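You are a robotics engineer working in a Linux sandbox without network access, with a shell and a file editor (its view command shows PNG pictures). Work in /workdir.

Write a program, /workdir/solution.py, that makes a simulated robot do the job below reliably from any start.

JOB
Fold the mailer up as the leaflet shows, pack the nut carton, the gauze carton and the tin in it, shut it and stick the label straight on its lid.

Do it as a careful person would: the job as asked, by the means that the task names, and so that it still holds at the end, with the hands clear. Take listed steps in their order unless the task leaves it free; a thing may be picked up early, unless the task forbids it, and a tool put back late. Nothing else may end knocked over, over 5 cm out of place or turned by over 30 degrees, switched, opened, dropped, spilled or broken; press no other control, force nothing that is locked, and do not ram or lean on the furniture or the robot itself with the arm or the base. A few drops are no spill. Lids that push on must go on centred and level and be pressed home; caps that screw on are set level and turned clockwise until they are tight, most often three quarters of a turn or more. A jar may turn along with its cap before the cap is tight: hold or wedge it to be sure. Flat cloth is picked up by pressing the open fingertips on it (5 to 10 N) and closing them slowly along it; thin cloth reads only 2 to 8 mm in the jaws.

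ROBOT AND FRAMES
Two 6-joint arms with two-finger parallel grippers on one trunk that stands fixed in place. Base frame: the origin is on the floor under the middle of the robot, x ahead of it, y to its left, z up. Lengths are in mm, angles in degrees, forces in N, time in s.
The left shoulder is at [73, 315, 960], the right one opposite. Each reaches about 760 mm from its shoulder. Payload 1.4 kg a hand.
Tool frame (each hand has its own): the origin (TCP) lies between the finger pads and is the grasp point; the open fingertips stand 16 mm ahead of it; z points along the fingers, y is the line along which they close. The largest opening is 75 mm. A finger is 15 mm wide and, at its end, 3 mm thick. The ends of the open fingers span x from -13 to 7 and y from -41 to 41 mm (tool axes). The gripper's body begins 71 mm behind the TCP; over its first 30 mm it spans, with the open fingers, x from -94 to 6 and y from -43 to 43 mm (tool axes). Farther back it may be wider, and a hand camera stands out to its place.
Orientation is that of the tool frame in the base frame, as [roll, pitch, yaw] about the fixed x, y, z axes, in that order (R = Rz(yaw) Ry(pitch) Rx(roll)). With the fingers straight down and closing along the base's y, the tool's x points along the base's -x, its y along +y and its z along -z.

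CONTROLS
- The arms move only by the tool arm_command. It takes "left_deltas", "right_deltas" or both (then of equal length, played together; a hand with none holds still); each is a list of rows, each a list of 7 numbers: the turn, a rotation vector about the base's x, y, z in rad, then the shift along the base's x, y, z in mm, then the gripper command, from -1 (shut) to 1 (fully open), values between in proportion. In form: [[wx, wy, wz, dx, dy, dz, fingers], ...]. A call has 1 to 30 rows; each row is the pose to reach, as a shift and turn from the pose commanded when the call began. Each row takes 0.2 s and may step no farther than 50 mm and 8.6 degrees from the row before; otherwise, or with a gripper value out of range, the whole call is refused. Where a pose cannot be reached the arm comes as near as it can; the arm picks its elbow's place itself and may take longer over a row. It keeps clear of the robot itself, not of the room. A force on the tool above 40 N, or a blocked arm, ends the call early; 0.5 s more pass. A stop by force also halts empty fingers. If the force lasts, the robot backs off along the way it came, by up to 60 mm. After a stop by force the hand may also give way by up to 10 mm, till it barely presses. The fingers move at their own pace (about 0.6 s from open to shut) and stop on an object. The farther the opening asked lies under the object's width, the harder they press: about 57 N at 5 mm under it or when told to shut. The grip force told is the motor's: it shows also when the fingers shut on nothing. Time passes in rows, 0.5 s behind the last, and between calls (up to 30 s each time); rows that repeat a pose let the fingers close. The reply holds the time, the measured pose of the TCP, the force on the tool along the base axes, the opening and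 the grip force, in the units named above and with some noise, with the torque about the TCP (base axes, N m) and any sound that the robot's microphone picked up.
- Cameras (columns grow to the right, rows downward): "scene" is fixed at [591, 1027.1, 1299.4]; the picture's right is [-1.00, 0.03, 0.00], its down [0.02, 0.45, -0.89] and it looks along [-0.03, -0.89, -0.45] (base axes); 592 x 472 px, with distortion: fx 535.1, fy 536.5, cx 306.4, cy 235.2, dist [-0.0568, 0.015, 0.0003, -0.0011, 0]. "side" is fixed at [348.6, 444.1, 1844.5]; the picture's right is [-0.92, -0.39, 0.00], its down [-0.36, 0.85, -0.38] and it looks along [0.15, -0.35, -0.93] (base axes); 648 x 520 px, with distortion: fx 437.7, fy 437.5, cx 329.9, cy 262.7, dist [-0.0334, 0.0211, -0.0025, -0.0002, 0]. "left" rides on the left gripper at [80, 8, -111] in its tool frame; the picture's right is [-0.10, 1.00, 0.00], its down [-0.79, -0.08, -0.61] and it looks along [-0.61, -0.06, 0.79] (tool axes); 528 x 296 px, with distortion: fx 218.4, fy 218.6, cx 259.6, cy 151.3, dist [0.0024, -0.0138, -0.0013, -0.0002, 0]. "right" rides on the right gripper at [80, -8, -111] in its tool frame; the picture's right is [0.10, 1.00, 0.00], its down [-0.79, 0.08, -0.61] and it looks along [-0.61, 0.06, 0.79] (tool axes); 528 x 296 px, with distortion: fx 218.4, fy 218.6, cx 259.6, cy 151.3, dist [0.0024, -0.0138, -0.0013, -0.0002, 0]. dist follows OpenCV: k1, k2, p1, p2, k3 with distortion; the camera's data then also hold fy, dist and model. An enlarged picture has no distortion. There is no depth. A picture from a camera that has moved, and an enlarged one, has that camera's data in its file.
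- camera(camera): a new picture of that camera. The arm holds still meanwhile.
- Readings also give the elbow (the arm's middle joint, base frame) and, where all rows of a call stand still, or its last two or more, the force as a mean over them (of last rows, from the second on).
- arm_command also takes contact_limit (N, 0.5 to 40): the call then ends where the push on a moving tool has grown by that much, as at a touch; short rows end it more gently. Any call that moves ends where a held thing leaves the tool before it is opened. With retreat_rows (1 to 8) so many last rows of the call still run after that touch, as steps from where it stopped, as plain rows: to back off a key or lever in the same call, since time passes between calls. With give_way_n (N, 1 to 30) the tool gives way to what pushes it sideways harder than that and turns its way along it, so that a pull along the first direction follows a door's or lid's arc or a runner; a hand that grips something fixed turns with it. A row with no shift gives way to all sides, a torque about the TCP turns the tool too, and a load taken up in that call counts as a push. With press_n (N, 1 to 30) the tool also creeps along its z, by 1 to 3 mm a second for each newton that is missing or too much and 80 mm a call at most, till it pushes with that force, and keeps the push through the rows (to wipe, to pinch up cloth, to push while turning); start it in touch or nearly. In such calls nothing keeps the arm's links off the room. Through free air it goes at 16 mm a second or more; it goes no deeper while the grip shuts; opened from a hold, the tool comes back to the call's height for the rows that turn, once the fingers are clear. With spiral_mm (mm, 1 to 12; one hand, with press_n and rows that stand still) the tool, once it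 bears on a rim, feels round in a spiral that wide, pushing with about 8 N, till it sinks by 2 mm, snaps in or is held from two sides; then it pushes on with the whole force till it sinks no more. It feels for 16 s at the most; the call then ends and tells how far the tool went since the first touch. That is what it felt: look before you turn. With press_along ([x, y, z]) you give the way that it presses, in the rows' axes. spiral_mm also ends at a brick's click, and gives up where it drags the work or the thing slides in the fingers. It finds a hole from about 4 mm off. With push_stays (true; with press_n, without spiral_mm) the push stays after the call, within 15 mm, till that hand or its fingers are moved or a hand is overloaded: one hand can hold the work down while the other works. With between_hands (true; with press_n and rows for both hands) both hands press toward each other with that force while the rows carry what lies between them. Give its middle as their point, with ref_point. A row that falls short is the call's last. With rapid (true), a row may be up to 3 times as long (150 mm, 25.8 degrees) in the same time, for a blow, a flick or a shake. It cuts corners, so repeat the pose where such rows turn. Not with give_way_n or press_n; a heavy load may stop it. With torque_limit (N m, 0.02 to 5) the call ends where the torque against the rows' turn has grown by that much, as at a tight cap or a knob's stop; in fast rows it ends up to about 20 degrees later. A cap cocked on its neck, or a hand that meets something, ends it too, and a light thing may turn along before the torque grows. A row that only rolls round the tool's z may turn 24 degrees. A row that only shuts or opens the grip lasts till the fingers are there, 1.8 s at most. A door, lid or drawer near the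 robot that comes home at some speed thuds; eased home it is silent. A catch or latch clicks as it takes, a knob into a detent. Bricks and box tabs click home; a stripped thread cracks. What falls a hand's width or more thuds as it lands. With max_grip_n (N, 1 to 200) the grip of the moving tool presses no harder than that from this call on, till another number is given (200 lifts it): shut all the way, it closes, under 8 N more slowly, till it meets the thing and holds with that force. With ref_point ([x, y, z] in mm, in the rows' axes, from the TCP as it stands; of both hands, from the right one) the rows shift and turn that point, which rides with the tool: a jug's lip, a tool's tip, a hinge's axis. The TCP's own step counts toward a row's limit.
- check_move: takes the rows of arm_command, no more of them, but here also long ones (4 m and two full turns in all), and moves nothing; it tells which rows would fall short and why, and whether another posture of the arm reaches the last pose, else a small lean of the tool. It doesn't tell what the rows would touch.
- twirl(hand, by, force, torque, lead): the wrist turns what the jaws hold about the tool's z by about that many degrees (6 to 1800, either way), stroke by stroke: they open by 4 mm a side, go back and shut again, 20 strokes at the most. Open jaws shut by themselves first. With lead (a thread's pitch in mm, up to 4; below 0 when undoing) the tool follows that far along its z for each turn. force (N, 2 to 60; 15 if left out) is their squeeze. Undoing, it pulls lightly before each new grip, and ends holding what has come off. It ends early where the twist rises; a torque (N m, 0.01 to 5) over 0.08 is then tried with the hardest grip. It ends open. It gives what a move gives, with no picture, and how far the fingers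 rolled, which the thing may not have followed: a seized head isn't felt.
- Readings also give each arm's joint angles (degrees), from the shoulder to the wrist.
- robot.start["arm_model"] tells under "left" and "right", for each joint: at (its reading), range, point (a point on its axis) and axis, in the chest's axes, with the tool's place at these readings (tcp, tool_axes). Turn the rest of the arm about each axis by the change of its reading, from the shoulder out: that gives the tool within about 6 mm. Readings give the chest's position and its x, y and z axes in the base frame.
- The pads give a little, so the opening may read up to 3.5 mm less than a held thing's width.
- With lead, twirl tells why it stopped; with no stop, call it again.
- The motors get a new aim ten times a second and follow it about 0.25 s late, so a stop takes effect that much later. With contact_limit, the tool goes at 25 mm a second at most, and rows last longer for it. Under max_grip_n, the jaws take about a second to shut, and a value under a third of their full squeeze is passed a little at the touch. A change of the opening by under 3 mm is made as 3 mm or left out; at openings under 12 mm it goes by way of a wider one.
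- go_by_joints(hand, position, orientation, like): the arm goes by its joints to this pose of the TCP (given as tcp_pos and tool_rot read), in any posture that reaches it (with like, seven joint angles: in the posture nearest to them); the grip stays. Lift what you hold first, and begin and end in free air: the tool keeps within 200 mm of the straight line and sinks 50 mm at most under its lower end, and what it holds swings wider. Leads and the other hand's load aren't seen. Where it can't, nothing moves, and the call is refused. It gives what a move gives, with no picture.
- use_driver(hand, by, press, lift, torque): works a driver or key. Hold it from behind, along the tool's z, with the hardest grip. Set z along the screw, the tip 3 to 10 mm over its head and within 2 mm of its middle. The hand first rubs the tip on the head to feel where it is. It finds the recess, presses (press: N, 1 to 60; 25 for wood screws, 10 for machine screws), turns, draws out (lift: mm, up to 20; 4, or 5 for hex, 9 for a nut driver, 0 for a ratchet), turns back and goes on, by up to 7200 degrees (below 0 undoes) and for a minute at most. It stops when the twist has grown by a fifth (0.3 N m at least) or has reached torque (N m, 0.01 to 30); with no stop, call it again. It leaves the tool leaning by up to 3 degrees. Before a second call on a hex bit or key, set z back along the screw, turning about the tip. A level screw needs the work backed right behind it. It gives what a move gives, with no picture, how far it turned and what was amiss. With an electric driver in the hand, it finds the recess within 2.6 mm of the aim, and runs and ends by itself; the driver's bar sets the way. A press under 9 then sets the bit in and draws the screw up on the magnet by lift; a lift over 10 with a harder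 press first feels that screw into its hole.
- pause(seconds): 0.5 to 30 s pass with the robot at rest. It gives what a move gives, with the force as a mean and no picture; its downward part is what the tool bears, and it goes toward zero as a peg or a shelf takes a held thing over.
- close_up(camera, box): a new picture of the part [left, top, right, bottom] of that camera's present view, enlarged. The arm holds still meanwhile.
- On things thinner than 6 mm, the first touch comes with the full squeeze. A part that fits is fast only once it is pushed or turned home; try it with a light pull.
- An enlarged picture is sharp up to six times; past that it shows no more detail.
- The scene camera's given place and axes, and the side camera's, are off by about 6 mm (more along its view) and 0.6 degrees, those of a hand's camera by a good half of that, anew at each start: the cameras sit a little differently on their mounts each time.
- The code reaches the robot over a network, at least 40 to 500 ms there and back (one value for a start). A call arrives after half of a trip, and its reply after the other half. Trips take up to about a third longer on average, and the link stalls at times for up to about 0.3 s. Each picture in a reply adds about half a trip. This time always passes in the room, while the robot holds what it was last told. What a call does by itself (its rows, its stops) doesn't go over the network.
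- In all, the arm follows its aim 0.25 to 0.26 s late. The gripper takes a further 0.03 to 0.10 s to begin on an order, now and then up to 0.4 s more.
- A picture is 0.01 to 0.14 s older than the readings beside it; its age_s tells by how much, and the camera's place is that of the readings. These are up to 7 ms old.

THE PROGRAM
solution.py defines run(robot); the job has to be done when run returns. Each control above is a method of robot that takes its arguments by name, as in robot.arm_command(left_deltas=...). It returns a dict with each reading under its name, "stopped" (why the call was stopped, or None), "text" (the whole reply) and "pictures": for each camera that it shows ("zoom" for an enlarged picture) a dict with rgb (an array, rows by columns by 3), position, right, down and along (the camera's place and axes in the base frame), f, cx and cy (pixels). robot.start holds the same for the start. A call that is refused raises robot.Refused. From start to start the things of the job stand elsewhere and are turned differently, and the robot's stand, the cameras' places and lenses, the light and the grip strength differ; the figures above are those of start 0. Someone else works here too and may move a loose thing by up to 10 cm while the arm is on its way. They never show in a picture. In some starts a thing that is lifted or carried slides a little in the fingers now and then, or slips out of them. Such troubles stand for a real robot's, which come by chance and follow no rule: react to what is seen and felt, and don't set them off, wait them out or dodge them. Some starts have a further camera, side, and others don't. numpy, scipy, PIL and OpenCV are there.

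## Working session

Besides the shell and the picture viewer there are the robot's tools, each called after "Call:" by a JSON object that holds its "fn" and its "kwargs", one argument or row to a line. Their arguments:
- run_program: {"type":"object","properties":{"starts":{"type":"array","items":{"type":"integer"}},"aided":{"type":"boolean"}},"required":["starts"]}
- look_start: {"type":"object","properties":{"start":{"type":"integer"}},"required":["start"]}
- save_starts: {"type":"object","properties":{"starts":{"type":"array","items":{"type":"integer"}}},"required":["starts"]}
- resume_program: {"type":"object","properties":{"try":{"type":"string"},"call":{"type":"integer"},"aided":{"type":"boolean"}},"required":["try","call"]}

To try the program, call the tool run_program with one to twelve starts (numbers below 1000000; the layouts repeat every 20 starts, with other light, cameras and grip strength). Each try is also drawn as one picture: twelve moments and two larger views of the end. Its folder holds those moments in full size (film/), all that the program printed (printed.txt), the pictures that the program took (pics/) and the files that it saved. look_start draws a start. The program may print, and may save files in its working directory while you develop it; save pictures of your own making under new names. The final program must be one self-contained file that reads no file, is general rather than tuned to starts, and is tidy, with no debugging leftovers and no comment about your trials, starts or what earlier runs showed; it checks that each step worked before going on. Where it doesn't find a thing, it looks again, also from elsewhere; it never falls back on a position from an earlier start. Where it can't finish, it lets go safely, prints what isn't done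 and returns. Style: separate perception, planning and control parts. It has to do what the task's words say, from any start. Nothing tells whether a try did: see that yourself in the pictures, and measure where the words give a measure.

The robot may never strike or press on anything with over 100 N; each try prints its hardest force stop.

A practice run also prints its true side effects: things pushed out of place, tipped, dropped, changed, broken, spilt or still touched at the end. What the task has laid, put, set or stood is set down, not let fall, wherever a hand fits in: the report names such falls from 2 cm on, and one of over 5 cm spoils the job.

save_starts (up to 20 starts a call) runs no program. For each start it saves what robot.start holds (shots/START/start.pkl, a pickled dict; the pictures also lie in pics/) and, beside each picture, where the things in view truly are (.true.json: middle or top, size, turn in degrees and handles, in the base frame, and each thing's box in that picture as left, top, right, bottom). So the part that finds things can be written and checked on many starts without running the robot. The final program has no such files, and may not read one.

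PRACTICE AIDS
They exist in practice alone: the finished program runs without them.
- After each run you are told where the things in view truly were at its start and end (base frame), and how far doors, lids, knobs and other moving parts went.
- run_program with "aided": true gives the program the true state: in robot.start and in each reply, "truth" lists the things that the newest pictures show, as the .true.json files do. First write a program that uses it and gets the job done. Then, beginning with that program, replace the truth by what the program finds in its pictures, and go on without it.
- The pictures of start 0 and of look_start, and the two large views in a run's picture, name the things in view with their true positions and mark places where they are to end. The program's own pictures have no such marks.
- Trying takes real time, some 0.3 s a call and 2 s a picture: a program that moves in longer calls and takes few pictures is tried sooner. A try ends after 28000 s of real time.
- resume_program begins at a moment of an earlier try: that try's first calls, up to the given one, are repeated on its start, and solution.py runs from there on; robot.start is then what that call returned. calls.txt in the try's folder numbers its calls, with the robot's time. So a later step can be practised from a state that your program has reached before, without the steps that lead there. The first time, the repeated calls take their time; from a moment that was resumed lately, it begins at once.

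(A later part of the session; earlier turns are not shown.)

```bash
cd /workdir && sed -n 1,520p src/job.py
```

```text
ITEM_GRIP = 8.0
PARKED = (0, 8, 100, 45, 90, 0)
SURVEY = [(-22, 0, 85, 85, 90, 0), (8, -20, 110, 85, 90, 0), (28, 0, 85, 80, 90, 0), (52, 0, 85, 80, 90, 0)]
HOVERS = [(-60, 0, 130, .1, 0, 0, 75), (-30, 0, 60, .2, 0, 0, 0), (-60, 60, 110, .4, -.4, -60, 75),
          (-60, -60, 110, .4, .4, 60, 75), (30, 0, 90, .7, 0, 0, 0), (-100, 0, 50, 0, -.3, 70, 75), (0, 30, 60, .4, .3, -70, 75)]
FRONT_EDGE = ('tilt', 'back'), 'front', (-40, -123.9), (.08, 1)
HOLDS = {'edge': [(0, 5, 85), (.3, 25, 85), (.6, 45, 85)], 'front': [(0, 40, 24), (.3, 60, 24), (.6, 78, 24)],
         'back': [(0, 150, 0), (.3, 195, 0)]}
SIDE_WALL = {'outer': 89.7, 'top': 82, 'inner': 97.5, 'front_ear': 89.5, 'back_ear': 89.5}
FLAP_STATES = ((0, 0), (0, 20), (-3, 40), (-5, 60), (-7, 75), (-9, 91), (5, 77), (20, 62), (36, 47), (20, 47))


class Hands:
    """The single strokes of the two hands, and the looks between them."""

    def __init__(self, rig):
        self.rig, self.world = rig, rig.world
        self.planner, self.holding = Planner(self.world, rig.laden), {}
        self.former, self.doubted, self.found = self.world.folds, {}, {}
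        self.set_down, self.label_grip = set(), None

    def other_arm(self, hand):
        other = OTHER[hand]
        return self.planner.arm_cloud(other, self.rig.tool(other), self.rig.gap[other], self.rig.push[other])

    def travel(self, hand, goal):
        rig = self.rig
        rig.regain(hand)
        for _ in range(2):
            way = self.planner.route(hand, rig.goal[hand], goal.pose, max(goal.gap, rig.opening(hand)), self.other_arm(hand))
            gaps = np.interp(range(len(way)), (len(way) - 4, len(way) - 1), (max(goal.gap, rig.gap[hand]), goal.gap))
            rig.move({hand: [Goal(link_frames(hand, q)[6], gap) for q, gap in zip(way, gaps)]}, speed=45, turn=8)
            if not rig.regain(hand):
                return

    def park(self, hand):
        """Take a hand that holds nothing out of the other one's way."""
        pose = link_frames(hand, PARKED)[6]
        if hand not in self.holding and apart(self.rig.goal[hand], pose)[0] > 20:
            self.travel(hand, Goal(pose, 0))

    def views(self, swing=0):
        """Pictures of the mailer from the fixed cameras and from the hands that are free."""
        rig, frames = self.rig, self.world.panels()
        points = np.vstack([apply(frames[name], PANEL_POINTS[name][::5]) for name in PANELS])
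        middle = (points.min(0) + points.max(0)) / 2
        around = (points[:, None] + block(-35, 35, -35, 35, 0, 35)).reshape(-1, 3)
        free = [hand for hand in HANDS if hand not in self.holding]
        for hand in sorted(free, key=lambda h: rig.goal[h][2, 3]):
            stroke = viewing(hand, middle, (swing - 55) * SIDE[hand], 46, 470)
            self.travel(hand, self.planner.choose(hand, *stroke, self.other_arm(hand))[1][0])
        return [rig.picture(camera, around) for camera in self.world.palettes if camera in free or camera not in HANDS]

    def look(self):
        """Fit the mailer's model to new pictures; if it fits poorly, to more of them from elsewhere."""
        world, views = self.world, []
        before = world.x, world.cov
        for swing in 0, 40:
            world.x, world.cov = (values.copy() for values in before)
            views += self.views(swing)
            fit = self.see(views)
            if fit > GOOD_FIT:
                break
        if fit < GOOD_FIT / 2:
            raise Failed('the mailer cannot be made out')
        self.former = world.folds

    def peer(self, hand, spot, dip, distance, reach):
        """An enlarged picture of what lies round a spot, from the hand's camera."""
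        bearing = np.degrees(np.arctan2(*(spot - BASE[hand])[1::-1]))
        self.travel(hand, self.plan(hand, viewing(hand, spot, bearing, dip, distance, range(-120, 121, 40)))[0])
        return self.rig.picture(hand, spot + block(-reach, reach, -reach, reach, 0, 20))

    def doubt(self, name, pose):
        """A thing does not show in its pose: call the stroke off, unless a closer look has already found it there."""
        if apart(self.doubted.get(name, np.eye(4)), pose)[0] > 4:
            self.doubted[name] = pose
            raise Moved(f'the {name} has been moved')

    def confirm(self, hand):
        """See from where the hand is that the mailer is still in its place."""
        score, samples = likeness(self.world, [self.rig.picture(hand)], slack=4).sum(1)
        self.trace(f'near {score / max(samples, 1):.2f}/{samples:.0f}', hand)
        if score < 0.3 * samples - 3:
            self.doubt('mailer', self.world.ground)

    def approach(self, hand, goal):
        self.travel(hand, goal)
        if set(self.holding.values()) <= {'down'}:
            self.confirm(hand)

    def see(self, views):
        return track_mailer(self.world, views, self.former)

    def drag(self, places, table_edge):
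        rig = self.rig
        paths = {hand: self.planner.choose(hand, *dragging(self.world, hand, places, table_edge))[1] for hand in HANDS}
        self.park('right')
        for hand in HANDS:
            self.approach(hand, paths[hand][0])
        rig.move({hand: path[1:4] for hand, path in paths.items()}, speed=5)
        rig.move({hand: path[4:-1] for hand, path in paths.items()}, speed=10)
        rig.move({hand: [Goal(rig.tool(hand)), path[-1]] for hand, path in paths.items()}, speed=10)
        self.world.may_have_slid(10, 5, places[-1])

    def pair(self, hand, options, path, spots, force):
        """Plan a stroke, and a hold for the other hand that keeps clear of it."""
        other, planner = OTHER[hand], self.planner
        away = self.world.ground[:3, 0] * SIDE[other] - UP
        spot = apply(self.world.ground, (*spots[0][1:], CARD))
        kept_free, plans = planner.arm_cloud(other, placed(aim(away, -UP), spot), 0), []
        for extent in (40, 90, 1000):
            try:
                cost, work = planner.choose(hand, options, path, kept_free[np.linalg.norm(kept_free - spot, axis=1) < extent])
                held = [g for g in work if not g.alone]
                more, hold = planner.choose(other, *holding(self.world, other, spots, force, [g.folds for g in held[::2]]),
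                                            planner.swept(hand, held))
            except Failed:
                continue
            plans.append((cost + more, work, hold[:4]))
            if more < 1.5:
                break
        if not plans:
            raise Failed('no room for both hands')
        return min(plans, key=lambda plan: plan[0])[1:]

    def hold(self, hand, hold):
        self.park(OTHER[hand])
        self.approach(hand, hold[0])
        self.rig.move({hand: hold[1:2]}, speed=8)
        self.rig.settle(hand)
        self.rig.move({hand: hold[2:]}, speed=5)
        self.holding[hand] = 'down'

    def let_go(self, hand, hold):
        self.rig.move({hand: [hold[-1].pose] + hold[-2::-1]}, speed=10)
        del self.holding[hand]

    def pry(self, hand, force, angle):
        """Lift the blank's front edge while the other hand holds the back wall, so that the back crease yields."""
        rig, other = self.rig, OTHER[hand]
        work, hold = self.pair(hand, *prying(self.world, *FRONT_EDGE, force, angle), HOLDS['edge'], 20)
        self.hold(other, hold)
        self.approach(hand, work[0])
        for _ in range(4):
            rig.move({hand: work[1:2]}, speed=10)
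            rig.move({hand: work[2:4]}, speed=2)
            rig.move({hand: work[4:]}, speed=3)
            rig.wait(8)
            self.trace('pry', hand)
            if not rig.met_nothing(hand):
                rig.move({hand: [work[5], Goal(frame(p=-2.5 * work[5].push) @ work[5].pose), work[0]]}, speed=8)
                break
            rig.move({hand: [Goal(frame(p=30 * UP) @ rig.goal[hand]), work[0]]}, speed=12)
        self.let_go(other, hold)
        self.world.expect('back', 8, 6)
        self.world.expect('tilt', 4, 6)

    def take(self, hand, angle=62):
        """Grip the front wall by its raised edge, which bends the back crease; set the base down and bend the front one."""
        rig, other = self.rig, OTHER[hand]
        states = [dict(tilt=a, back=max(a, 30), front=angle - a) for a in np.linspace(angle, 0, 4)[1:]]
        states += [dict(tilt=0, back=30, front=a) for a in (85, 108, 85, 64)]
        work, hold = self.pair(hand, *taking(self.world, *FRONT_EDGE, 5, angle, states), HOLDS['edge'], 20)
        self.hold(other, hold)
        self.approach(hand, work[0])
        rig.move({hand: work[1:2]}, speed=10)
        rig.move({hand: work[2:10] + [Goal(work[10].pose, CARD), work[10]]}, speed=4, dwell=3, max_grip_n=40)
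        rig.wait(6)
        for crease in FRONT_EDGE[0]:
            self.world.expect(crease, angle)
        self.check_grip(hand, CARD, 'front wall')
        self.let_go(other, hold)
        self.park(other)
        rig.move({hand: [Goal(g.pose, 0, -3 * UP) for g in work[11:-2]]}, speed=5)
        rig.wait(10)
        self.trace('front', hand)
        rig.move({hand: work[-2:]}, speed=5)
        self.release(hand)
        for name, value in ('tilt', 25), ('back', 25), ('front', 56):
            self.world.expect(name, value)

    def crease(self, hand, work, name):
        """Play a stroke that overfolds a crease, with a rest at its peak."""
        rig = self.rig
        top = max(range(len(work)), key=lambda i: work[i].folds.get(name, -90))
        self.approach(hand, work[0])
        for i in range(1, top + 1, 4):
            rig.move({hand: work[i:min(i + 4, top + 1)]}, speed=6)
            self.trace(name, hand)
        rig.wait(10)
        self.trace('peak', hand)
        rig.move({hand: work[top + 1:]}, speed=8)
        self.world.expect(name, 0.59 * work[top].folds[name], 10)

    def sweep(self, hand, wall, angle, squeeze):
        work, hold = self.pair(hand, *sweeping(self.world, wall, angle, squeeze), HOLDS[wall], 20)
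        self.hold(OTHER[hand], hold)
        self.world.expect('tilt', 0)
        self.crease(hand, work, wall)
        self.let_go(OTHER[hand], hold)
        self.world.expect('tilt', self.world.folds['back'] * (self.world.folds['back'] < 45), 4)
        for tag in ACROSS:
            self.world.expect(wall + '_ear' + tag, -5)

    def plan(self, hand, stroke):
        self.park(OTHER[hand])
        return self.planner.choose(hand, *stroke, self.other_arm(hand))[1]

    def grasp(self, hand, wall, states):
        rig, work = self.rig, self.plan(hand, grasping(self.world, hand, wall, states))
        self.approach(hand, work[0])
        rig.move({hand: work[1:2]}, speed=8)
        self.confirm(hand)
        rig.settle(hand)
        rig.move({hand: [Goal(work[1].pose, 0)]}, dwell=6, max_grip_n=40)
        self.check_grip(hand, CARD, wall + ' wall')
        rig.move({hand: [Goal(work[1].pose, 0, -8 * UP), Goal(work[2].pose, 0, -8 * UP)]}, speed=4, turn=3)
        for name, angle in states[0].items():
            self.world.expect(name, angle, 3)
        self.world.may_have_slid(3, 2)
        self.holding[hand] = wall

    def release(self, hand, back=70):
        """Stop pushing, open the fingers if they grip, and draw back."""
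        rig, opening = self.rig, self.rig.opening(hand)
        rig.move({hand: [rig.tool(hand)]})
        if 0.8 < opening < 20 and all(rig.grip(hand, 36) < 31 for _ in range(2)):
            raise Failed(f'the {hand} hand does not open')
        if self.holding.get(hand) in GRIPS:
            self.world.expect(self.holding[hand], None, 4)
        self.holding.pop(hand, None)
        for pose in rig.goal[hand] @ frame(p=-back * UP), frame(p=back * UP) @ rig.goal[hand]:
            if self.planner.reaches(hand, pose):
                return rig.move({hand: [pose]}, speed=10)

    def check_grip(self, hand, width, what):
        self.trace(f'grip {self.rig.opening(hand)}', hand)
        if not max(1, width - 5) < self.rig.opening(hand) < width + 3:
            raise Failed(f'the {what} is not in the fingers')

    def shift(self, hand, place):
        """Carry the gripped mailer to this place."""
        rig, start = self.rig, self.world.ground
        poses = [blend(start, place, s) @ inverse(start) @ rig.goal[hand] for s in np.linspace(0, 1, 5)]
        rig.move({hand: [frame(p=6 * UP) @ P for P in poses]}, speed=10)
        self.trace('carried', hand)
        rig.move({hand: [poses[-1], Goal(poses[-1], 0, -8 * UP)]}, speed=10)
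        self.trace('set', hand)
        self.world.may_have_slid(4, 2, place)

    def turn(self, hand, name, angle):
        self.crease(hand, self.plan(hand, turning(self.world, name, angle)), name)

    def raise_flap(self, hand, tag):
        """The other hand, which grips the mailer, rolls it aside, and brings it down again once a finger is under the flap."""
        rig, other, work = self.rig, OTHER[hand], self.plan(hand, raising(self.world, tag))
        held = carrying(self.world, rig.goal[other], 'base', [{}] + [{'roll': g.folds['roll']} for g in work])[1:]
        rig.move({other: [rig.goal[other], held[0]]}, speed=5, turn=3)
        self.trace('lifted', other)
        self.travel(hand, work[0])
        rig.move({hand: work[1:3]}, speed=5)
        self.trace('under', hand)
        for i in range(3, len(work) - 4):
            rig.move({hand: [work[i]], other: [Goal(held[i], 0, -np.interp(i, (3, 6, 8), (3, 12, 6)) * UP)]}, speed=4, turn=2)
            self.trace('lower', hand)
        rig.wait(6)
        rig.move({hand: work[-4:]}, speed=8)
        self.world.expect('outer' + tag, 48)
        self.release(other)

    def roll(self, hand, tag):
        """Roll a side wall, pinch it while rising, so that its tabs glide over the base, and press them home."""
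        rig, world, work = self.rig, self.world, self.plan(hand, rolling(self.world, tag))
        deep, seated = work[-3].pose, work[-2].pose
        self.travel(hand, work[0])
        rig.sounds.clear()
        rig.move({hand: work[1:-2]}, speed=5)
        self.trace('roll', hand)
        rig.move({hand: [Goal(deep, 28), Goal(frame(p=7 * UP) @ deep, 9, 3 * UP)]}, speed=0.8, dwell=4, max_grip_n=200)
        self.trace(f'pinch {rig.opening(hand)}', hand)
        for force in 8, 16, 22, 28:
            rig.move({hand: [Goal(frame(p=-force / 2 * UP) @ seated, 9, -force / 2 * UP)]}, speed=3, dwell=2)
            self.trace(f'palm {len(rig.sounds)}', hand)
            if rig.sounds.count('click') > 1:
                break
        for name, angle in SIDE_WALL.items():
            if rig.sounds.count('click') > 1:
                world.lock(name + tag, angle, 0.5)
            else:
                world.expect(name + tag, angle, 8)
        rig.move({hand: [seated]})
        self.release(hand, 100)

    def press(self, hand, spot, gap, force):
        work = self.plan(hand, pressing(self.world, hand, *spot, gap, force, 0))
        self.hold(hand, work)
        self.trace('pressing', hand)
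        self.let_go(hand, work)

    def pack(self, hand, name, pose):
        """Carry an item from this pose into the mailer; if that fails, back again."""
        rig, width = self.rig, ITEMS[name][0]
        work = self.plan(hand, packing(self.world, name, pose))
        self.travel(hand, work[0])
        seen = find_thing([rig.picture(hand)], name, pose, 30, 0.5)
        self.trace(f'seen {seen is not None and apply(inverse(pose), seen[:3, 3])}', hand)
        if seen is None or apart(seen, pose)[0] > 10:
            self.doubt(name, pose)
        self.descend(hand, work[1:3])
        self.set_down.discard(name)
        rig.grip(hand, 0, ITEM_GRIP)
        rig.laden.add(hand)
        try:
            self.check_grip(hand, width, name)
            rig.move({hand: [work[3].pose]}, speed=12)
            self.approach(hand, Goal(work[4].pose, 0))
            self.check_grip(hand, width, name)
            self.descend(hand, work[5:7])
            rig.move({hand: [work[7].pose]}, speed=4)
            self.check_grip(hand, width, name)
        except Failed:
            with suppress(Failed):
                if rig.grip(hand, 0, ITEM_GRIP) > width - 5 and apart(rig.goal[hand], work[2].pose)[0] > 5:
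                    self.travel(hand, Goal(work[3].pose, 0))
                    self.descend(hand, work[1:3])
            rig.grip(hand, work[2].gap)
            raise
        finally:
            rig.laden.remove(hand)
            self.found[name] = flat_frame(*rig.tip(hand)[:2], 0)
        rig.grip(hand, work[7].gap)
        self.set_down.add(name)
        rig.move({hand: [frame(p=24 * UP) @ work[7].pose, work[4].pose]}, speed=8)

    def descend(self, hand, goals):
        rig = self.rig
        rig.move({hand: [goals[0].pose]}, speed=10)
        rig.settle(hand)
        rig.move({hand: [goals[1].pose]}, speed=4)
        if rig.tip(hand)[2] > apply(goals[1].pose, TIP)[2] + 8:
            raise Failed('something is in the way')

    def crease_flap(self, hand):
        """Fold the tuck flap in the grip while the lid stands, and start the lid's crease with it."""
        rig = self.rig
        work = self.plan(hand, grasping(self.world, hand, 'tuck', [dict(lid=a, tuck=t) for a, t in FLAP_STATES]))
        self.approach(hand, work[0])
        rig.move({hand: work[1:2]}, speed=8)
        rig.settle(hand)
        rig.grip(hand, 0, 40)
        self.check_grip(hand, CARD, 'tuck flap')
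        rig.move({hand: work[2:8]}, speed=5, turn=4)
        rig.wait(10)
        rig.move({hand: work[8:]}, speed=5, turn=4)
        self.release(hand)
        self.world.expect('tuck', 51, 6)
        self.world.expect('lid', 13, 6)

    def bend_lid(self, hand):
        now = self.world.folds['lid']
        angles = [now, *(a for a in (28, 40, 55, 70) if a > now + 5), 80, 64, 50]
        self.crease(hand, self.plan(hand, closing(self.world, hand, (15, 216), angles, 1.5)), 'lid')

    def tuck_in(self, hand):
        rig, world, other = self.rig, self.world, OTHER[hand]
        work = self.plan(hand, tucking(world, hand))
        self.approach(hand, work[0])
        rig.move({hand: work[1:]}, speed=5)
        rig.wait(10)
        self.trace('dipped', hand)
        world.expect('lid', 44)
        world.expect('tuck', 120)
        self.holding = {hand: 'flap'}
        rig.move({other: [rig.tool(other), frame(p=(0, 15 * SIDE[other], 25)) @ rig.tool(other)]}, speed=8)
        press = self.plan(other, closing(world, other, (55 * SIDE[hand], 190), (44, 55, 65, 76, 86), 2.5))
        self.travel(other, press[0])
        rig.move({other: press[1:-3]}, speed=4)
        self.trace('pressed', other)
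        rig.move({hand: [rig.goal[hand] @ frame(p=-back * UP) for back in (20, 60)]}, speed=3)
        rig.move({other: press[-3:-2]}, speed=4)
        self.trace('down', other)
        rig.move({other: press[-2:]}, speed=8)
        self.holding.clear()
        world.expect('lid', 78)
        world.expect('tuck', 99)

    def press_lid(self, hand, force):
        work = self.plan(hand, closing(self.world, hand, (0, 212), (min(self.world.folds['lid'], 82), 86, 90), force))
        self.approach(hand, work[0])
        self.rig.move({hand: work[1:-2]}, speed=4)
        self.rig.wait(10)
        self.rig.move({hand: work[-2:]}, speed=6)
        self.world.expect('lid', 90)
        self.world.expect('tuck', 89)

    def peel(self, hand, label):
        rig, work = self.rig, self.plan(hand, peeling(self.world, label))
        self.travel(hand, work[0])
        rig.settle(hand)
        rig.move({hand: work[1:2]}, speed=4)
        rig.settle(hand)
        rig.grip(hand, 0, 40)
        self.rig.laden.add(hand)
        self.label_grip = flush_grip(label, work[1].pose)
        rig.move({hand: work[2:3]}, speed=4)

    def check_label(self, hand):
        """See with the other hand's camera that the fingers hold the label, and whether it has slid in them."""
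        expected = self.rig.tool(hand) @ inverse(self.label_grip) @ about(vec(0, -LABEL_HOLD, 0), (-1, 0, 0), LABEL_DROOP)
        self.holding[hand] = 'label'
        for dip in 82, 65:
            seen = find_thing([self.peer(OTHER[hand], expected[:3, 3], dip, 260, 80)], 'peeled label', expected, 30)
            if seen is not None:
                slide = inverse(expected) @ seen
                self.trace(f'label {slide[:2, 3]} {yaw_of(slide):.1f}', hand)
                if any(np.greater(apart(seen, expected), (7, 2.5))):
                    self.label_grip = inverse(slide) @ self.label_grip
                return
        self.rig.laden.remove(hand)
        raise Failed('the label is not in the fingers')

    def lay(self, hand):
        """Lay the label on the lid; the other hand holds it down while the fingers draw out."""
        rig, other = self.rig, OTHER[hand]
        self.approach(hand, self.plan(hand, laying(self.world, self.label_grip))[0])
        self.check_label(hand)
        rig.move({hand: self.plan(hand, laying(self.world, self.label_grip))}, speed=4)
        self.rig.laden.remove(hand)
        try:
            hold = self.plan(other, pressing(self.world, other, *(LABEL_SPOT + (0, 13, -1)), 0, 6, 25))
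            self.hold(other, hold)
        finally:
            rig.grip(hand, 8)
        rig.move({hand: [rig.goal[hand] @ frame(p=-45 * UP)]}, speed=2)
        del self.holding[hand]
        self.let_go(other, hold)


class Job(Hands):
    """The steps of the job, each checked and, if need be, repeated."""

    def __init__(self, rig):
        super().__init__(rig)
        self.table_edge, self.board, self.home = None, None, None

    def until(self, done, what, *attempts, ready=None):
        """Make attempts, with a look after each, until the step is done. One that is called off because the mailer
        has been moved is made anew."""
        todo, moves, reason = list(attempts), 0, ''
        while not done():
            if not todo:
                raise Failed(what + reason)
            attempt = todo.pop(0)
            try:
                if ready:
                    ready()
                attempt()
            except Failed as failure:
                self.trace(f'FAILED {failure}', 'left')
                reason, moves = f' ({failure})', moves + isinstance(failure, Moved)
                if isinstance(failure, Moved) and moves < 3:
                    todo.insert(0, attempt)
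                for hand in sorted(HANDS, key=lambda h: h in self.holding):
                    with suppress(Failed):
                        self.release(hand, 50)
            self.world.may_have_slid(3, 2)
            self.look()

    def past(self, name, angle):
        return lambda: self.world.folds[name] >= angle

    def survey(self):
        rig, world, views = self.rig, self.world, []
        for pair in zip(SURVEY, SURVEY[::-1]):
            rig.move({hand: [Goal(link_frames(hand, s)[6], 0) for s in np.linspace(joints_for(hand, rig.goal[hand]), q, 5)]
                      for hand, q in zip(HANDS, pair)}, speed=45, turn=8, dwell=3)
            views += [rig.picture(hand) for hand in HANDS]
        views += [rig.picture(camera) for camera in rig.cameras if camera not in HANDS]
        if not survey_blank(world, views):
            raise Failed('the flat mailer is not to be seen')
        self.map_table(views)
        middle = np.clip(world.ground[:3, 3], (390, -60, 0), (440, 60, TABLE))
        tips = []
        for hand in HANDS:
            rig.goal[hand] = rig.tool(hand)
        for hand, hover in product(HANDS, HOVERS):
            with suppress(Failed):
                self.travel(hand, self.plan(hand, hovering(hand, middle, *hover))[0])
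                if hover[2] == 60:
                    gap = hover[-1] / 2 + 15
                    tips.append(rig.picture(hand, apply(rig.tool(hand), [(6, -gap, -5), (6, gap, 45)])))
                    world.observe_fingertips(tips[-1])
                views.append(rig.picture(hand))
                world.observe(views[-1:])
        world.observe(views, 4, afresh=True)
        for view in tips:
            world.observe_fingertips(view)
        self.map_table(views[:2 * len(SURVEY)])
        return views, tips

    def map_table(self, views):
        views = [self.world.adopt(view) for view in views if view.camera in HANDS]
        colours = mosaic(views, TABLE)
        self.table_edge, leaflet = find_table_edge(colours, self.world.ground), find_leaflet(colours)
        if leaflet is not None:
            self.planner.avoid('leaflet', leaflet)
        for name in *ITEMS, 'label':
            if not self.spot(name, views):
                self.search(name)
        gauze, tin, nut = (self.found[name][:3, 3] for name in ITEMS)
        across = np.degrees(np.arctan2(*(tin - nut)[1::-1])) + 90
        self.board = flat_frame(*gauze[:2], across)
        self.planner.avoid('board', apply(self.board, LADEN_BOARD))

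    def spot(self, name, views, share=1.0, place=(480, 0), reach=570):
        """Note where these views show a thing. Returns whether they do."""
        plane = flat_frame(*place, -90)
```

```bash
cd /workdir && sed -n 520,730p src/job.py; cat src/dev.py | cut -c1-260
```

```text
        plane = flat_frame(*place, -90)
        on_board = self.board is None or all(np.abs(apply(inverse(self.board), plane[:3, 3]))[:2] < (60, 120))
        plane[2, 3] = LABEL_LEVEL if name == 'label' else TABLE + max(BOARD * on_board, CARD * within_walls(self.world, plane))
        pose = find_thing(views, name, plane, reach, share)
        if pose is not None:
            self.found[name] = pose
            if name == 'label':
                self.planner.avoid('feeder', apply(pose, FEEDER))
        return pose is not None

    def search(self, name):
        """Look for a thing all over the table, until it shows beyond doubt; else take the best match."""
        views = []
        for hand, joints in product(HANDS, SURVEY):
            with suppress(Failed):
                self.park(OTHER[hand])
                self.travel(hand, Goal(link_frames(hand, np.add(joints, (-12, 0, 0, 0, 0, 0)))[6], 0))
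                views.append(self.rig.picture(hand))
                if self.spot(name, views[-1:], 2):
                    return
        if not views or not self.spot(name, views):
            raise Failed(f'the {name} is not to be seen')

    def locate(self, hand, name):
        """A thing's pose, from a close look."""
        for dip in (62, 72, 54) * 2:
            last = self.found[name][:3, 3]
            if not self.spot(name, [self.peer(hand, last, dip, 250, 100)], 1, last[:2], 130):
                if dip == 72:
                    self.search(name)
            elif np.linalg.norm(self.found[name][:2, 3] - last[:2]) < 30:
                return self.found[name]
        raise Failed(f'the {name} cannot be made out')

    def shows(self, name, spot, within, share=1.0):
        """Whether a thing shows this near a spot of the mailer; as light may glare, from two sides."""
        plane = self.world.ground @ frame(p=spot[2] * UP)
        for hand, dip in ('left', 68), ('right', 78):
            pose = find_thing([self.peer(hand, plane[:3, 3], dip, 340 - spot[2], 110)], name, plane, 90, share)
            self.trace(f'shows {name} {pose is not None and (apply(inverse(plane), pose[:3, 3])[:2], round(yaw_of(inverse(plane) @ pose)))}', hand)
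            if pose is not None and all(np.abs(apply(inverse(plane), pose[:3, 3]) - spot)[:2] < within):
                return True
        return False

    def near(self, place, mm, degrees):
        return lambda: all(np.less(apart(self.world.ground, flat_frame(*place)), (mm, degrees)))

    def drag_home(self):
        way = self.planner.way_home(self.home, self.table_edge)
        parts = int(np.ceil((len(way) - 1) / 7))
        self.drag(way[:1 + int(np.ceil((len(way) - 1) / parts))], self.table_edge)

    def carry(self, hand, place, *later):
        """Grip the front wall, so that the mailer can go through the later states, and carry it to this place."""
        upright, near = dict(tilt=0, front=88), self.near(place, 16, 7)()
        there = upright if near else dict(upright, place=tuple(place))
        self.grasp(hand, 'front', [upright, there] + [{**there, **state} for state in later])
        if not near:
            self.shift(hand, flat_frame(*place))

    def free_hands(self):
        if self.holding:
            for hand in list(self.holding):
                self.release(hand)
            self.look()

    def bring(self, place, mm=16, degrees=7):
        """Bring the mailer back to this place if it has strayed from it."""
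        def move(which):
            if self.world.folds['front'] < 40:
                return self.drag_home()
            hand = sorted(HANDS, key=lambda h: -SIDE[h] * (self.world.ground[1, 3] + place[1] + 60))[which]
            self.carry(hand, place)
            self.release(hand)
        self.until(self.near(place, mm, degrees), 'the mailer does not come into reach', *(partial(move, i) for i in (0, 0, 1, 0)))

    def centre_blank(self):
        self.home = self.planner.home()
        self.until(self.near(self.home, 40, 20), 'the flat mailer does not come into reach', *[self.drag_home] * 12)
        with suppress(Failed):
            self.bring(self.home, 8, 3)
        if not self.near(self.home, 8, 3)():
            self.home = self.world.x[[0, 1, 5]]

    def raise_long_walls(self):
        until = partial(self.until, ready=partial(self.bring, self.home, 20, 9))
        until(self.past('back', 3.5), 'the front edge does not lift', *(partial(self.pry, 'left', force, 33) for force in (8, 9, 10)))
        until(self.past('front', 25), 'the front wall is not caught', *[partial(self.take, 'left')] * 4)
        until(self.past('front', 82), 'the front wall does not stay up',
              *(partial(self.sweep, 'left', 'front', *how) for how in ((150, 4), (156, 6), (162, 8))))
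        until(self.past('back', 68), 'the back wall does not stay up',
              *(partial(self.sweep, 'left', 'back', angle, 0) for angle in (148, 150, 146)))

    def fold_in(self, hand, name, angle, ready):
        self.until(self.past(name, 72), f'the {name} does not stay folded',
                   *(partial(self.turn, hand, name, angle + more) for more in (0, 4, 8, 8)), ready=ready)

    def keep_wall(self, hand, wall, place, *later):
        """See to it that this hand grips a wall, with the mailer near this place."""
        def gripped():
            return self.holding.get(hand) == wall and self.rig.opening(hand) > 1

        def attempt(first):
            self.free_hands()
            if wall == 'back' or not first:
                self.bring(place, 30, 10)
            if wall == 'front':
                self.carry(hand, place, *later)
            else:
                self.grasp(hand, wall, [dict(tilt=0, back=89)])
        self.until(gripped, f'the {wall} wall is not gripped', *(partial(attempt, first) for first in (True, False, False)))

    def build_side(self, hand, tag, place):
        """The back wall is held while its ear is folded, unless the other side already braces it."""
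        front = partial(self.keep_wall, OTHER[hand], 'front', place, dict(roll=-14 * ACROSS[tag]))
        back = partial(self.keep_wall, OTHER[hand], 'back', place)
        self.fold_in(hand, 'back_ear' + tag, 153, front if self.world.locked else back)
        self.fold_in(hand, 'front_ear' + tag, 151, front)
        self.until(self.past('outer' + tag, 30), 'the side flap does not rise', *[partial(self.raise_flap, hand, tag)] * 4, ready=front)
        self.until(lambda: 'outer' + tag in self.world.locked, 'the side wall does not click home',
                   *[partial(self.roll, hand, tag)] * 4, ready=back)

    def build_left_side(self):
        self.build_side('left', 'L', self.home)
        self.world.lock('tilt', 0, 0.5)
        self.free_hands()

    def build_right_side(self):
        y = np.clip(self.planner.solids['feeder'][:, 1].max() + 335, self.home[1], self.home[1] + 120)
        self.build_side('right', 'R', (HOME[0], y, -92))
        for wall in 'front', 'back':
            self.world.lock(wall, 89, 2)
        self.free_hands()

    def pack_item(self, name):
        """An item that falls from the fingers or misses its berth is taken up again, also from inside the mailer."""
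        def attempt(hand):
            pose = self.locate(hand, name)
            self.bring(self.planner.packing_place(hand, name, pose))
            self.pack(hand, name, pose)

        try:
            self.until(lambda: name in self.set_down and self.shows(name, (*BERTHS[name][1], CARD), 7, 0.4), f'the {name} is not packed',
                       *(partial(attempt, hand) for hand in ('left', 'left', 'left', 'right', 'left')))
        except Failed:
            if not self.shows(name, (0, 0, CARD), (60, 36)):
                raise

    def pack_items(self):
        for name in ITEMS:
            self.pack_item(name)

    def fold_wings(self):
        for hand, name in ('right', 'wingR'), ('left', 'wingL'):
            self.fold_in(hand, name, 150, partial(self.keep_wall, OTHER[hand], 'front', BOX_PLACE))
        self.free_hands()

    def steady_box(self):
        if 'right' not in self.holding:
            if self.world.folds['lid'] < 20:
                self.bring(BOX_PLACE)
            lids = [dict(lid=a) for a in (0, 45, 88)]
            self.hold('right', self.plan('right', pressing(self.world, 'right', 81, 20, 74, 0, 11, 35, lids))[:3])

    def shut_lid(self):
        until = partial(self.until, ready=self.steady_box)
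        until(self.past('tuck', 38), 'the tuck flap does not stay folded', *[partial(self.crease_flap, 'left')] * 3)
        until(self.past('lid', 35), 'the lid does not stay bent', *[partial(self.bend_lid, 'left')] * 3)
        until(self.past('lid', 64), 'the tuck flap does not go in', *[partial(self.tuck_in, 'left')] * 4)
        self.until(self.past('lid', 88), 'the lid does not stay shut', *(partial(self.press_lid, 'right', force) for force in (6, 9, 12)))

    def stick_label(self):
        def attempt():
            if 'right' not in self.rig.laden:
                self.peel('right', self.locate('right', 'label'))
            self.lay('right')

        def labelled():
            return self.label_grip is not None and not self.rig.laden and self.shows('peeled label', LABEL_SPOT, 40)

        def smooth():
            while spots:
                self.press('left', LABEL_SPOT + (0, spots[-1], -1), 36, 8)
                spots.pop()

        spots = [4, 32, -24]
        self.until(labelled, 'the label is not on the lid', *[attempt] * 4)
        self.until(lambda: not spots and labelled(), 'the label does not stick', smooth, smooth, smooth)

    STEPS = (survey, centre_blank, raise_long_walls, build_left_side, build_right_side, pack_items, fold_wings, shut_lid,
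             stick_label)

    def work(self):
        for number, step in enumerate(self.STEPS):
            try:
                step(self)
            except (Failed, self.rig.robot.Refused) as failure:
                print(f'Stopped: {failure}. Not done:', ', '.join(s.__name__.replace('_', ' ') for s in self.STEPS[number:]))
                for hand in HANDS:
                    with suppress(Failed, self.rig.robot.Refused):
                        self.release(hand)
                return


def run(robot):
    Job(Rig(robot, World())).work()


# ---- development helpers (not in the final program)
import pickle, base64, zlib, time
np.set_printoptions(suppress=True, precision=1, linewidth=200)
SHORT={'front wall':'front','back wall':'back','lid':'lid','tuck flap':'tuck'}
for _s,_t in (('left','L'),('right','R')):
    for _a,_b in (('front ear','front_ear'),('back ear','back_ear'),('outer wall','outer'),('wall top','top'),('inner wall','inner'),('lid wing','wing')): SHORT[_s+' '+_a]=_b+_t
def abbr(n): return n.replace('front_ear','fe').replace('back_ear','be').replace('outer','o').replace('inner','i').replace('wing','w').replace('top','t').replace('front','F').replace('back','B')
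class DevRig(Rig):
    told={};known={};shots=[];truth={};fresh={};log=[];ncall=0
    def after_call(s):
        Rig.after_call(s)
        for l in s.reply['text'].split('\n'):
            if l and not l.startswith(('left_','right_','time','chest')) and 'allow a turn' not in l and 'so far' not in l: print('   !',l.replace('approached as far as the arm can','').replace('; the commanded pose is now the measured one','')[:130]);DevRig.n
        s.note(s.reply)
        if 0: pickle.dump({h:(s.joints(h),joints_for(h,s.aimed[h]),s.heading[h],s.force(h),s.reply[h+'_torque'],s.push[h]) for h in HANDS if h not in s.adrift},f)
    def picture(s,camera,around=None):
        R=s.robot
        class Spy:
            def __getattr__(_,n):
                def f(**k): o=getattr(R,n)(**k);s.note(o,True);return o
                return f
        s.robot=Spy()
        try: return Rig.picture(s,camera,around)
        finally: s.robot=R
    def note(s,r,more=False):
        if not more: DevRig.fresh={};DevRig.named=set()
        for t in r.get('truth',[]):
            o=s.truth.get(t['name']);s.named.add(t['name'])
            if o and not t['name'].startswith('mailer ') and o['centre'][2]==t['centre'][2] and np.linalg.norm(np.subtract(o['centre'],t['centre']))>(25 if t['name']=='mailer' else 4): print('   moved',t['name'],o['centre'],t['centre'],o['yaw'],t['yaw'])
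            s.truth[t['name']]=t
            if 'now' in t: DevRig.fresh[SHORT[t['name'][7:]]]=DevRig.known[SHORT[t['name'][7:]]]=t['now']
    def say(s,tag,hands=HANDS):
        Mi=inverse(s.world.ground);t=f"{tag:8s}"
        for h in hands:
            part=foremost(s.goal[h][:3,:3],-UP,s.gap[h]);p=apply(Mi@s.tool(h),part);c=apply(Mi@s.goal[h],part)
            t+=f" {h[0]}{p} e{c-p} F{(Mi[:3,:3]@s.force(h)).round()}"
        m=s.truth.get('mailer')
        if m: t+=f" M{apply(Mi,m['centre']).round()} {wrap(m['yaw']-s.world.x[5]):.0f} {m['tilt']} "+' '.join(f'{abbr(n)}={a:.0f}' for n,a in s.fresh.items() if abs(a-s.told.get(n,0))>1.5);s.told.update({n:a for n,a in s.fresh.items() if abs(a-s.told.get(n,0))
        print(' '.join(t.split()).replace('[ ','['))
    def keep(s,v,overlay=False,tag=''):
        im=v.rgb.copy()
        if overlay:
            _,px,_,_,seen=s.world.edges_in(v,s.world.panels())
            for p in px[seen]: cv2.circle(im,(int(round(p[0])),int(round(p[1]))),1,(255,0,0),-1)
        k=min(400/im.shape[1],300/im.shape[0]);im=cv2.resize(im,None,fx=k,fy=k,interpolation=cv2.INTER_AREA)
        o=np.zeros((300,400,3),np.uint8);o[:im.shape[0],:im.shape[1]]=im[:300,:400];cv2.putText(o,f'{len(s.shots)} {tag}',(3,14),0,.5,(255,255,0));s.shots.append(o)
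        ims=s.shots[(len(s.shots)-1)//16*16:];ims=ims+[o*0]*(-len(ims)%4)
        cv2.imwrite(f'mont{(len(s.shots)-1)//16}.jpg',np.vstack([np.hstack(ims[i:i+4]) for i in range(0,len(ims),4)])[...,::-1])
    def snap(s,cam='scene',at=(0,0,60),w=200,tag=''):
        if cam in HANDS: v=s.picture(cam)
        else:
            c=apply(s.world.ground,at);R=s.cameras[cam].pose[:3,:3]
            v=s.picture(cam,[c+w*(R[:,0]+.75*R[:,1])*k for k in (-1,1)])
        s.keep(v,tag=tag);s.record([v],tag);return v
    def record(s,views,tag,**k):
        d=dict(k,tag=tag,pal=s.world.palettes,truth=dict(s.truth),x=s.world.x.copy(),cov=s.world.cov.astype(float),fresh=dict(s.fresh),mailer=s.truth.get('mailer'),mounts=MOUNTS,
          views=[dict(camera=v.camera,post={h:(p.q,p.heading,p.gap) for h,p in v.postures.items()},pic=dict(rgb=cv2.imencode('.png',v.rgb)[1],right=v.given[:3,0],down=v.given[:3,1],along=v.given[:3,2],position=v.given[:3,3],f=v.f[0],fy=v.f[1],cx=v.centre[0],cy
        with open('views.pkl','ab') as f: pickle.dump(d,f)
    def checkpoint(s,name,extra=None):
        s.reply=s.robot.pause(seconds=0.5);s.note(s.reply)
        d={k:getattr(s,k) for k in [*s.__dict__,'truth','told'] if k not in ('robot','world','reply','cameras','wait')}
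        cams={n:dict(rgb=v.rgb.shape,right=v.given[:3,0],down=v.given[:3,1],along=v.given[:3,2],position=v.given[:3,3],f=v.f[0],fy=v.f[1],cx=v.centre[0],cy=v.centre[1],dist=v.dist) for n,v in s.cameras.items()}
        pickle.dump(dict(rig=d,world=s.world.__dict__,cams=cams,mounts=MOUNTS,extra=extra),open(f'ck_{name}_{s.reply["time_s"]}.pkl','wb'))
def restore(robot,blob):
    d=pickle.loads(zlib.decompress(base64.b64decode(blob)))
    w=World();w.__dict__.update(d['world']);MOUNTS.update(d['mounts'])
    r=DevRig.__new__(DevRig);r.__dict__.update(d['rig']);r.robot=robot;r.world=w;r.reply=robot.start if 'left_tcp_pos' in robot.start else robot.pause(seconds=0.5);r.note(r.reply)
    r.cameras={n:View(dict(c,rgb=np.zeros(c['rgb'],np.uint8)),n,r.postures()) for n,c in d['cams'].items()}
    r.extra=d['extra'];r.__dict__.setdefault('laden',set())
    return w,r
def at(w,p,R,tip=TIP): return w.ground@frame(R,np.asarray(p,float)-R@tip)
class DevJob(Job):
    off=vec(0,0);dyaw=0;aided=True;nlook=0;merit=0;last=''
    def trace(s,tag,hand):
        if tag.split()[0] in('near','seen','shows','label','FAILED'): print('  ',tag,*[s.merit]*(tag[0] in 'sl'))
        else: s.rig.say(tag,[hand])
    def survey(s):
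        views,tips=Job.survey(s);s.rig.record(views+tips,'survey');w=s.world;m=s.rig.truth.get('mailer')
        if m: s.off=w.x[:2]-m['centre'][:2];s.dyaw=wrap(w.x[5]-m['yaw'])
        print('off',s.off,round(s.dyaw,1),'sd',np.sqrt(np.diag(w.cov))[[0,1,5]],'edge',s.table_edge,'leaflet',s.planner.solids.get('leaflet',np.zeros((1,1)))[:,0].min().round())
    def true_pose(s,n):
        t=s.rig.truth[n];return flat_frame(*(t['centre'][:2]+s.off),t['yaw']+90*(n=='nut carton'),LABEL_LEVEL if n=='label' else TABLE+BOARD)
    def see(s,views):
        r,w=s.rig,s.world;m=r.truth.get('mailer');s.nlook+=1;t=time.process_time();e=w.folds
        r.record(views,f'look{s.nlook}',former=s.former);fit=Job.see(s,views);f=w.folds
        print(f'look{s.nlook} fit {fit:.2f} {time.process_time()-t:.0f}s',w.x[[0,1,5]].round(),*[f'{abbr(k)}={a:.0f}' for k,a in f.items() if abs(a-s.former[k])>3 or abs(a-e[k])>8],'|',
          *([np.round(apply(w.panels()['base'],(0,0,1.5))[:2]-s.off-m['centre'][:2]),round(wrap(w.x[5]-m['yaw']-s.dyaw))] if 'mailer' in r.named else []),*[f'ERR {abbr(k)}={f[k]:.0f}/{a:.0f}' for k,a in r.fresh.items() if abs(f[k]-a)>4])
        r.keep(views[0],True,str(s.nlook));return fit
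    def peer(s,*a):
        v=Job.peer(s,*a);s.rig.record([v],'peer');s.rig.keep(v,False,'peer');return v
    def locate(s,h,n):
        P=Job.locate(s,h,n)
        if n in s.rig.truth: D=inverse(s.true_pose(n))@P;print('   located',n,D[:3,3],round(wrap(yaw_of(D),180)))
        return P
    def items(s):
        if 'tin' not in s.rig.truth: return
        w,r=s.world,s.rig
        print('   things',[(n[:3],apply(inverse(w.ground),r.truth[n]['centre']+vec(*s.off,0)).round().tolist(),round(wrap(r.truth[n]['yaw']-w.x[5],180))) for n in (*ITEMS,'label') if n in r.truth])
    def go(s,first='survey',last=None):
        names=[f.__name__ for f in Job.STEPS]
        for n in names[names.index(first):]:
            if n!=first: s.ck(n)
            print('==',n,f'{time.time()-T0:.0f}s cpu {time.process_time():.0f}s');getattr(s,n)()
            if n in('pack_items','stick_label'): s.items()
            if n==last: break
    def ck(s,n): s.rig.checkpoint(n,dict(job={k:v for k,v in s.__dict__.items() if k not in('rig','world','planner')},solids=s.planner.solids,laden=s.planner.laden))
def resumed(robot):
    if 'CKS' in globals():
        t=robot.start.get('time_s') or robot.pause(seconds=0.5)['time_s'];globals()['CK']=CKS[min(CKS,key=lambda k:abs(k-t))]
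    w,r=restore(robot,CK);j=DevJob(r);j.__dict__.update(r.extra['job']);0
    if type(j.holding)==set: j.holding=dict.fromkeys(j.holding,'back')
    for n,v in r.extra['solids'].items(): j.planner.avoid(n,v)
    return j
def fresh(robot):
    r=DevRig(robot,World());r.note(robot.start);return DevJob(r)
T0=time.time();_print=print;TAIL=[]
def print(*a,**k):
    with open('log.txt','a') as f: _print(*a,**k,file=f)
    if LOUD: _print(*a,**k)
LOUD=__name__=='lib'
_choose=Planner.choose
def _why(s,hand,options,path,arms=np.zeros((0,3)),**k):
    try: return _choose(s,hand,options,path,arms,**k)
    except Failed as e:
        if isinstance(path,list):
            print('  ',e,len(path));k=int(str(e).split()[-4])
            for st in path[max(0,k-1):k+1]:
                A=inverse(s.world.ground)@_why(s,hand,options,st,arms)[1][0].pose;print('   alone z',A[:3,2],'x',A[:3,0],apply(A,TIP))
            raise
        rows=[];E=np.zeros((0,3));rooms={}
        for o in [options[i] for i in s.random.permutation(len(options))[:400]]:
            row=[]
            for g in path(*o[1:]):
                q=joints_for(hand,g.pose);key=str((g.folds,g.touch))
                if key not in rooms: rooms[key]=s.room(g.folds,g.touch)
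                row.append([-99,0,0,0] if q is None else [s.joint_room(hand,q,g.push),s.clearance(hand,q,g.gap,E,E),s.clearance(hand,q,g.gap,rooms[key],E),s.clearance(hand,q,g.gap,E,arms)])
            if not row: continue
            row=np.array(row);rows.append((np.minimum(row.min(0),0)[[0,2,3]].sum(),row,path(*o[1:])))
        for sc,row,gs in sorted(rows,key=lambda r:-r[0])[:2]:
            g=gs[row[:,0].argmin()];A=inverse(s.world.ground)@g.pose
            print('  why',hand,'z',A[:3,2],'x',A[:3,0],'[joint,self,room,arms]',row.min(0).round(),'at',row.argmin(0),'of',len(row),'q',joints_for(hand,g.pose))
            g=gs[row[:,2].argmin()];d={n:hand_shape(hand,round(g.gap)).distances(g.pose,s.mailer_cloud(g.folds,[n]))-HAND_MARGINS for n in PANELS if n not in g.touch}
            print('     gap',round(g.gap),{n:(int(v.argmin()),round(v.min())) for n,v in d.items() if v.min()<2})
        raise
Planner.choose=_why

_match=match_thing
def match_thing(*a):
    o=_match(*a);DevJob.merit=round(float(o[0]),2);return o
def guarded(f):
    def g(robot):
        import traceback
        try: f(robot)
        except Exception as e:
            for p in {print,_print}: p('EXC',repr(e),*[f'{t.name}:{t.lineno}' for t in traceback.extract_tb(e.__traceback__)][3:])
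    return g
def load(f):
    o=[];f=open(f,'rb')
    while 1:
        try:o.append(pickle.load(f))
        except EOFError: return o
def reload(d):
    MOUNTS.update(d['mounts']);w=World();w.x,w.cov=d['x'].copy(),d['cov'].copy()
    vs=[View(dict(v['pic'],rgb=cv2.imdecode(v['pic']['rgb'],1)),v['camera'],{h:Posture(h,*p) for h,p in v['post'].items()}) for v in d['views']]
    w.palettes=dict(d.get('pal',{}))
    for v in vs: w.adopt(v)
    return w,vs
def sheet(ims,name='/tmp/m.jpg',cols=3,size=(528,296)):
    ims=[cv2.resize(i,size,interpolation=cv2.INTER_AREA) for i in ims];ims+=[ims[0]*0]*(-len(ims)%cols)
    cv2.imwrite(name,np.vstack([np.hstack(ims[i:i+cols]) for i in range(0,len(ims),cols)])[...,::-1])
```

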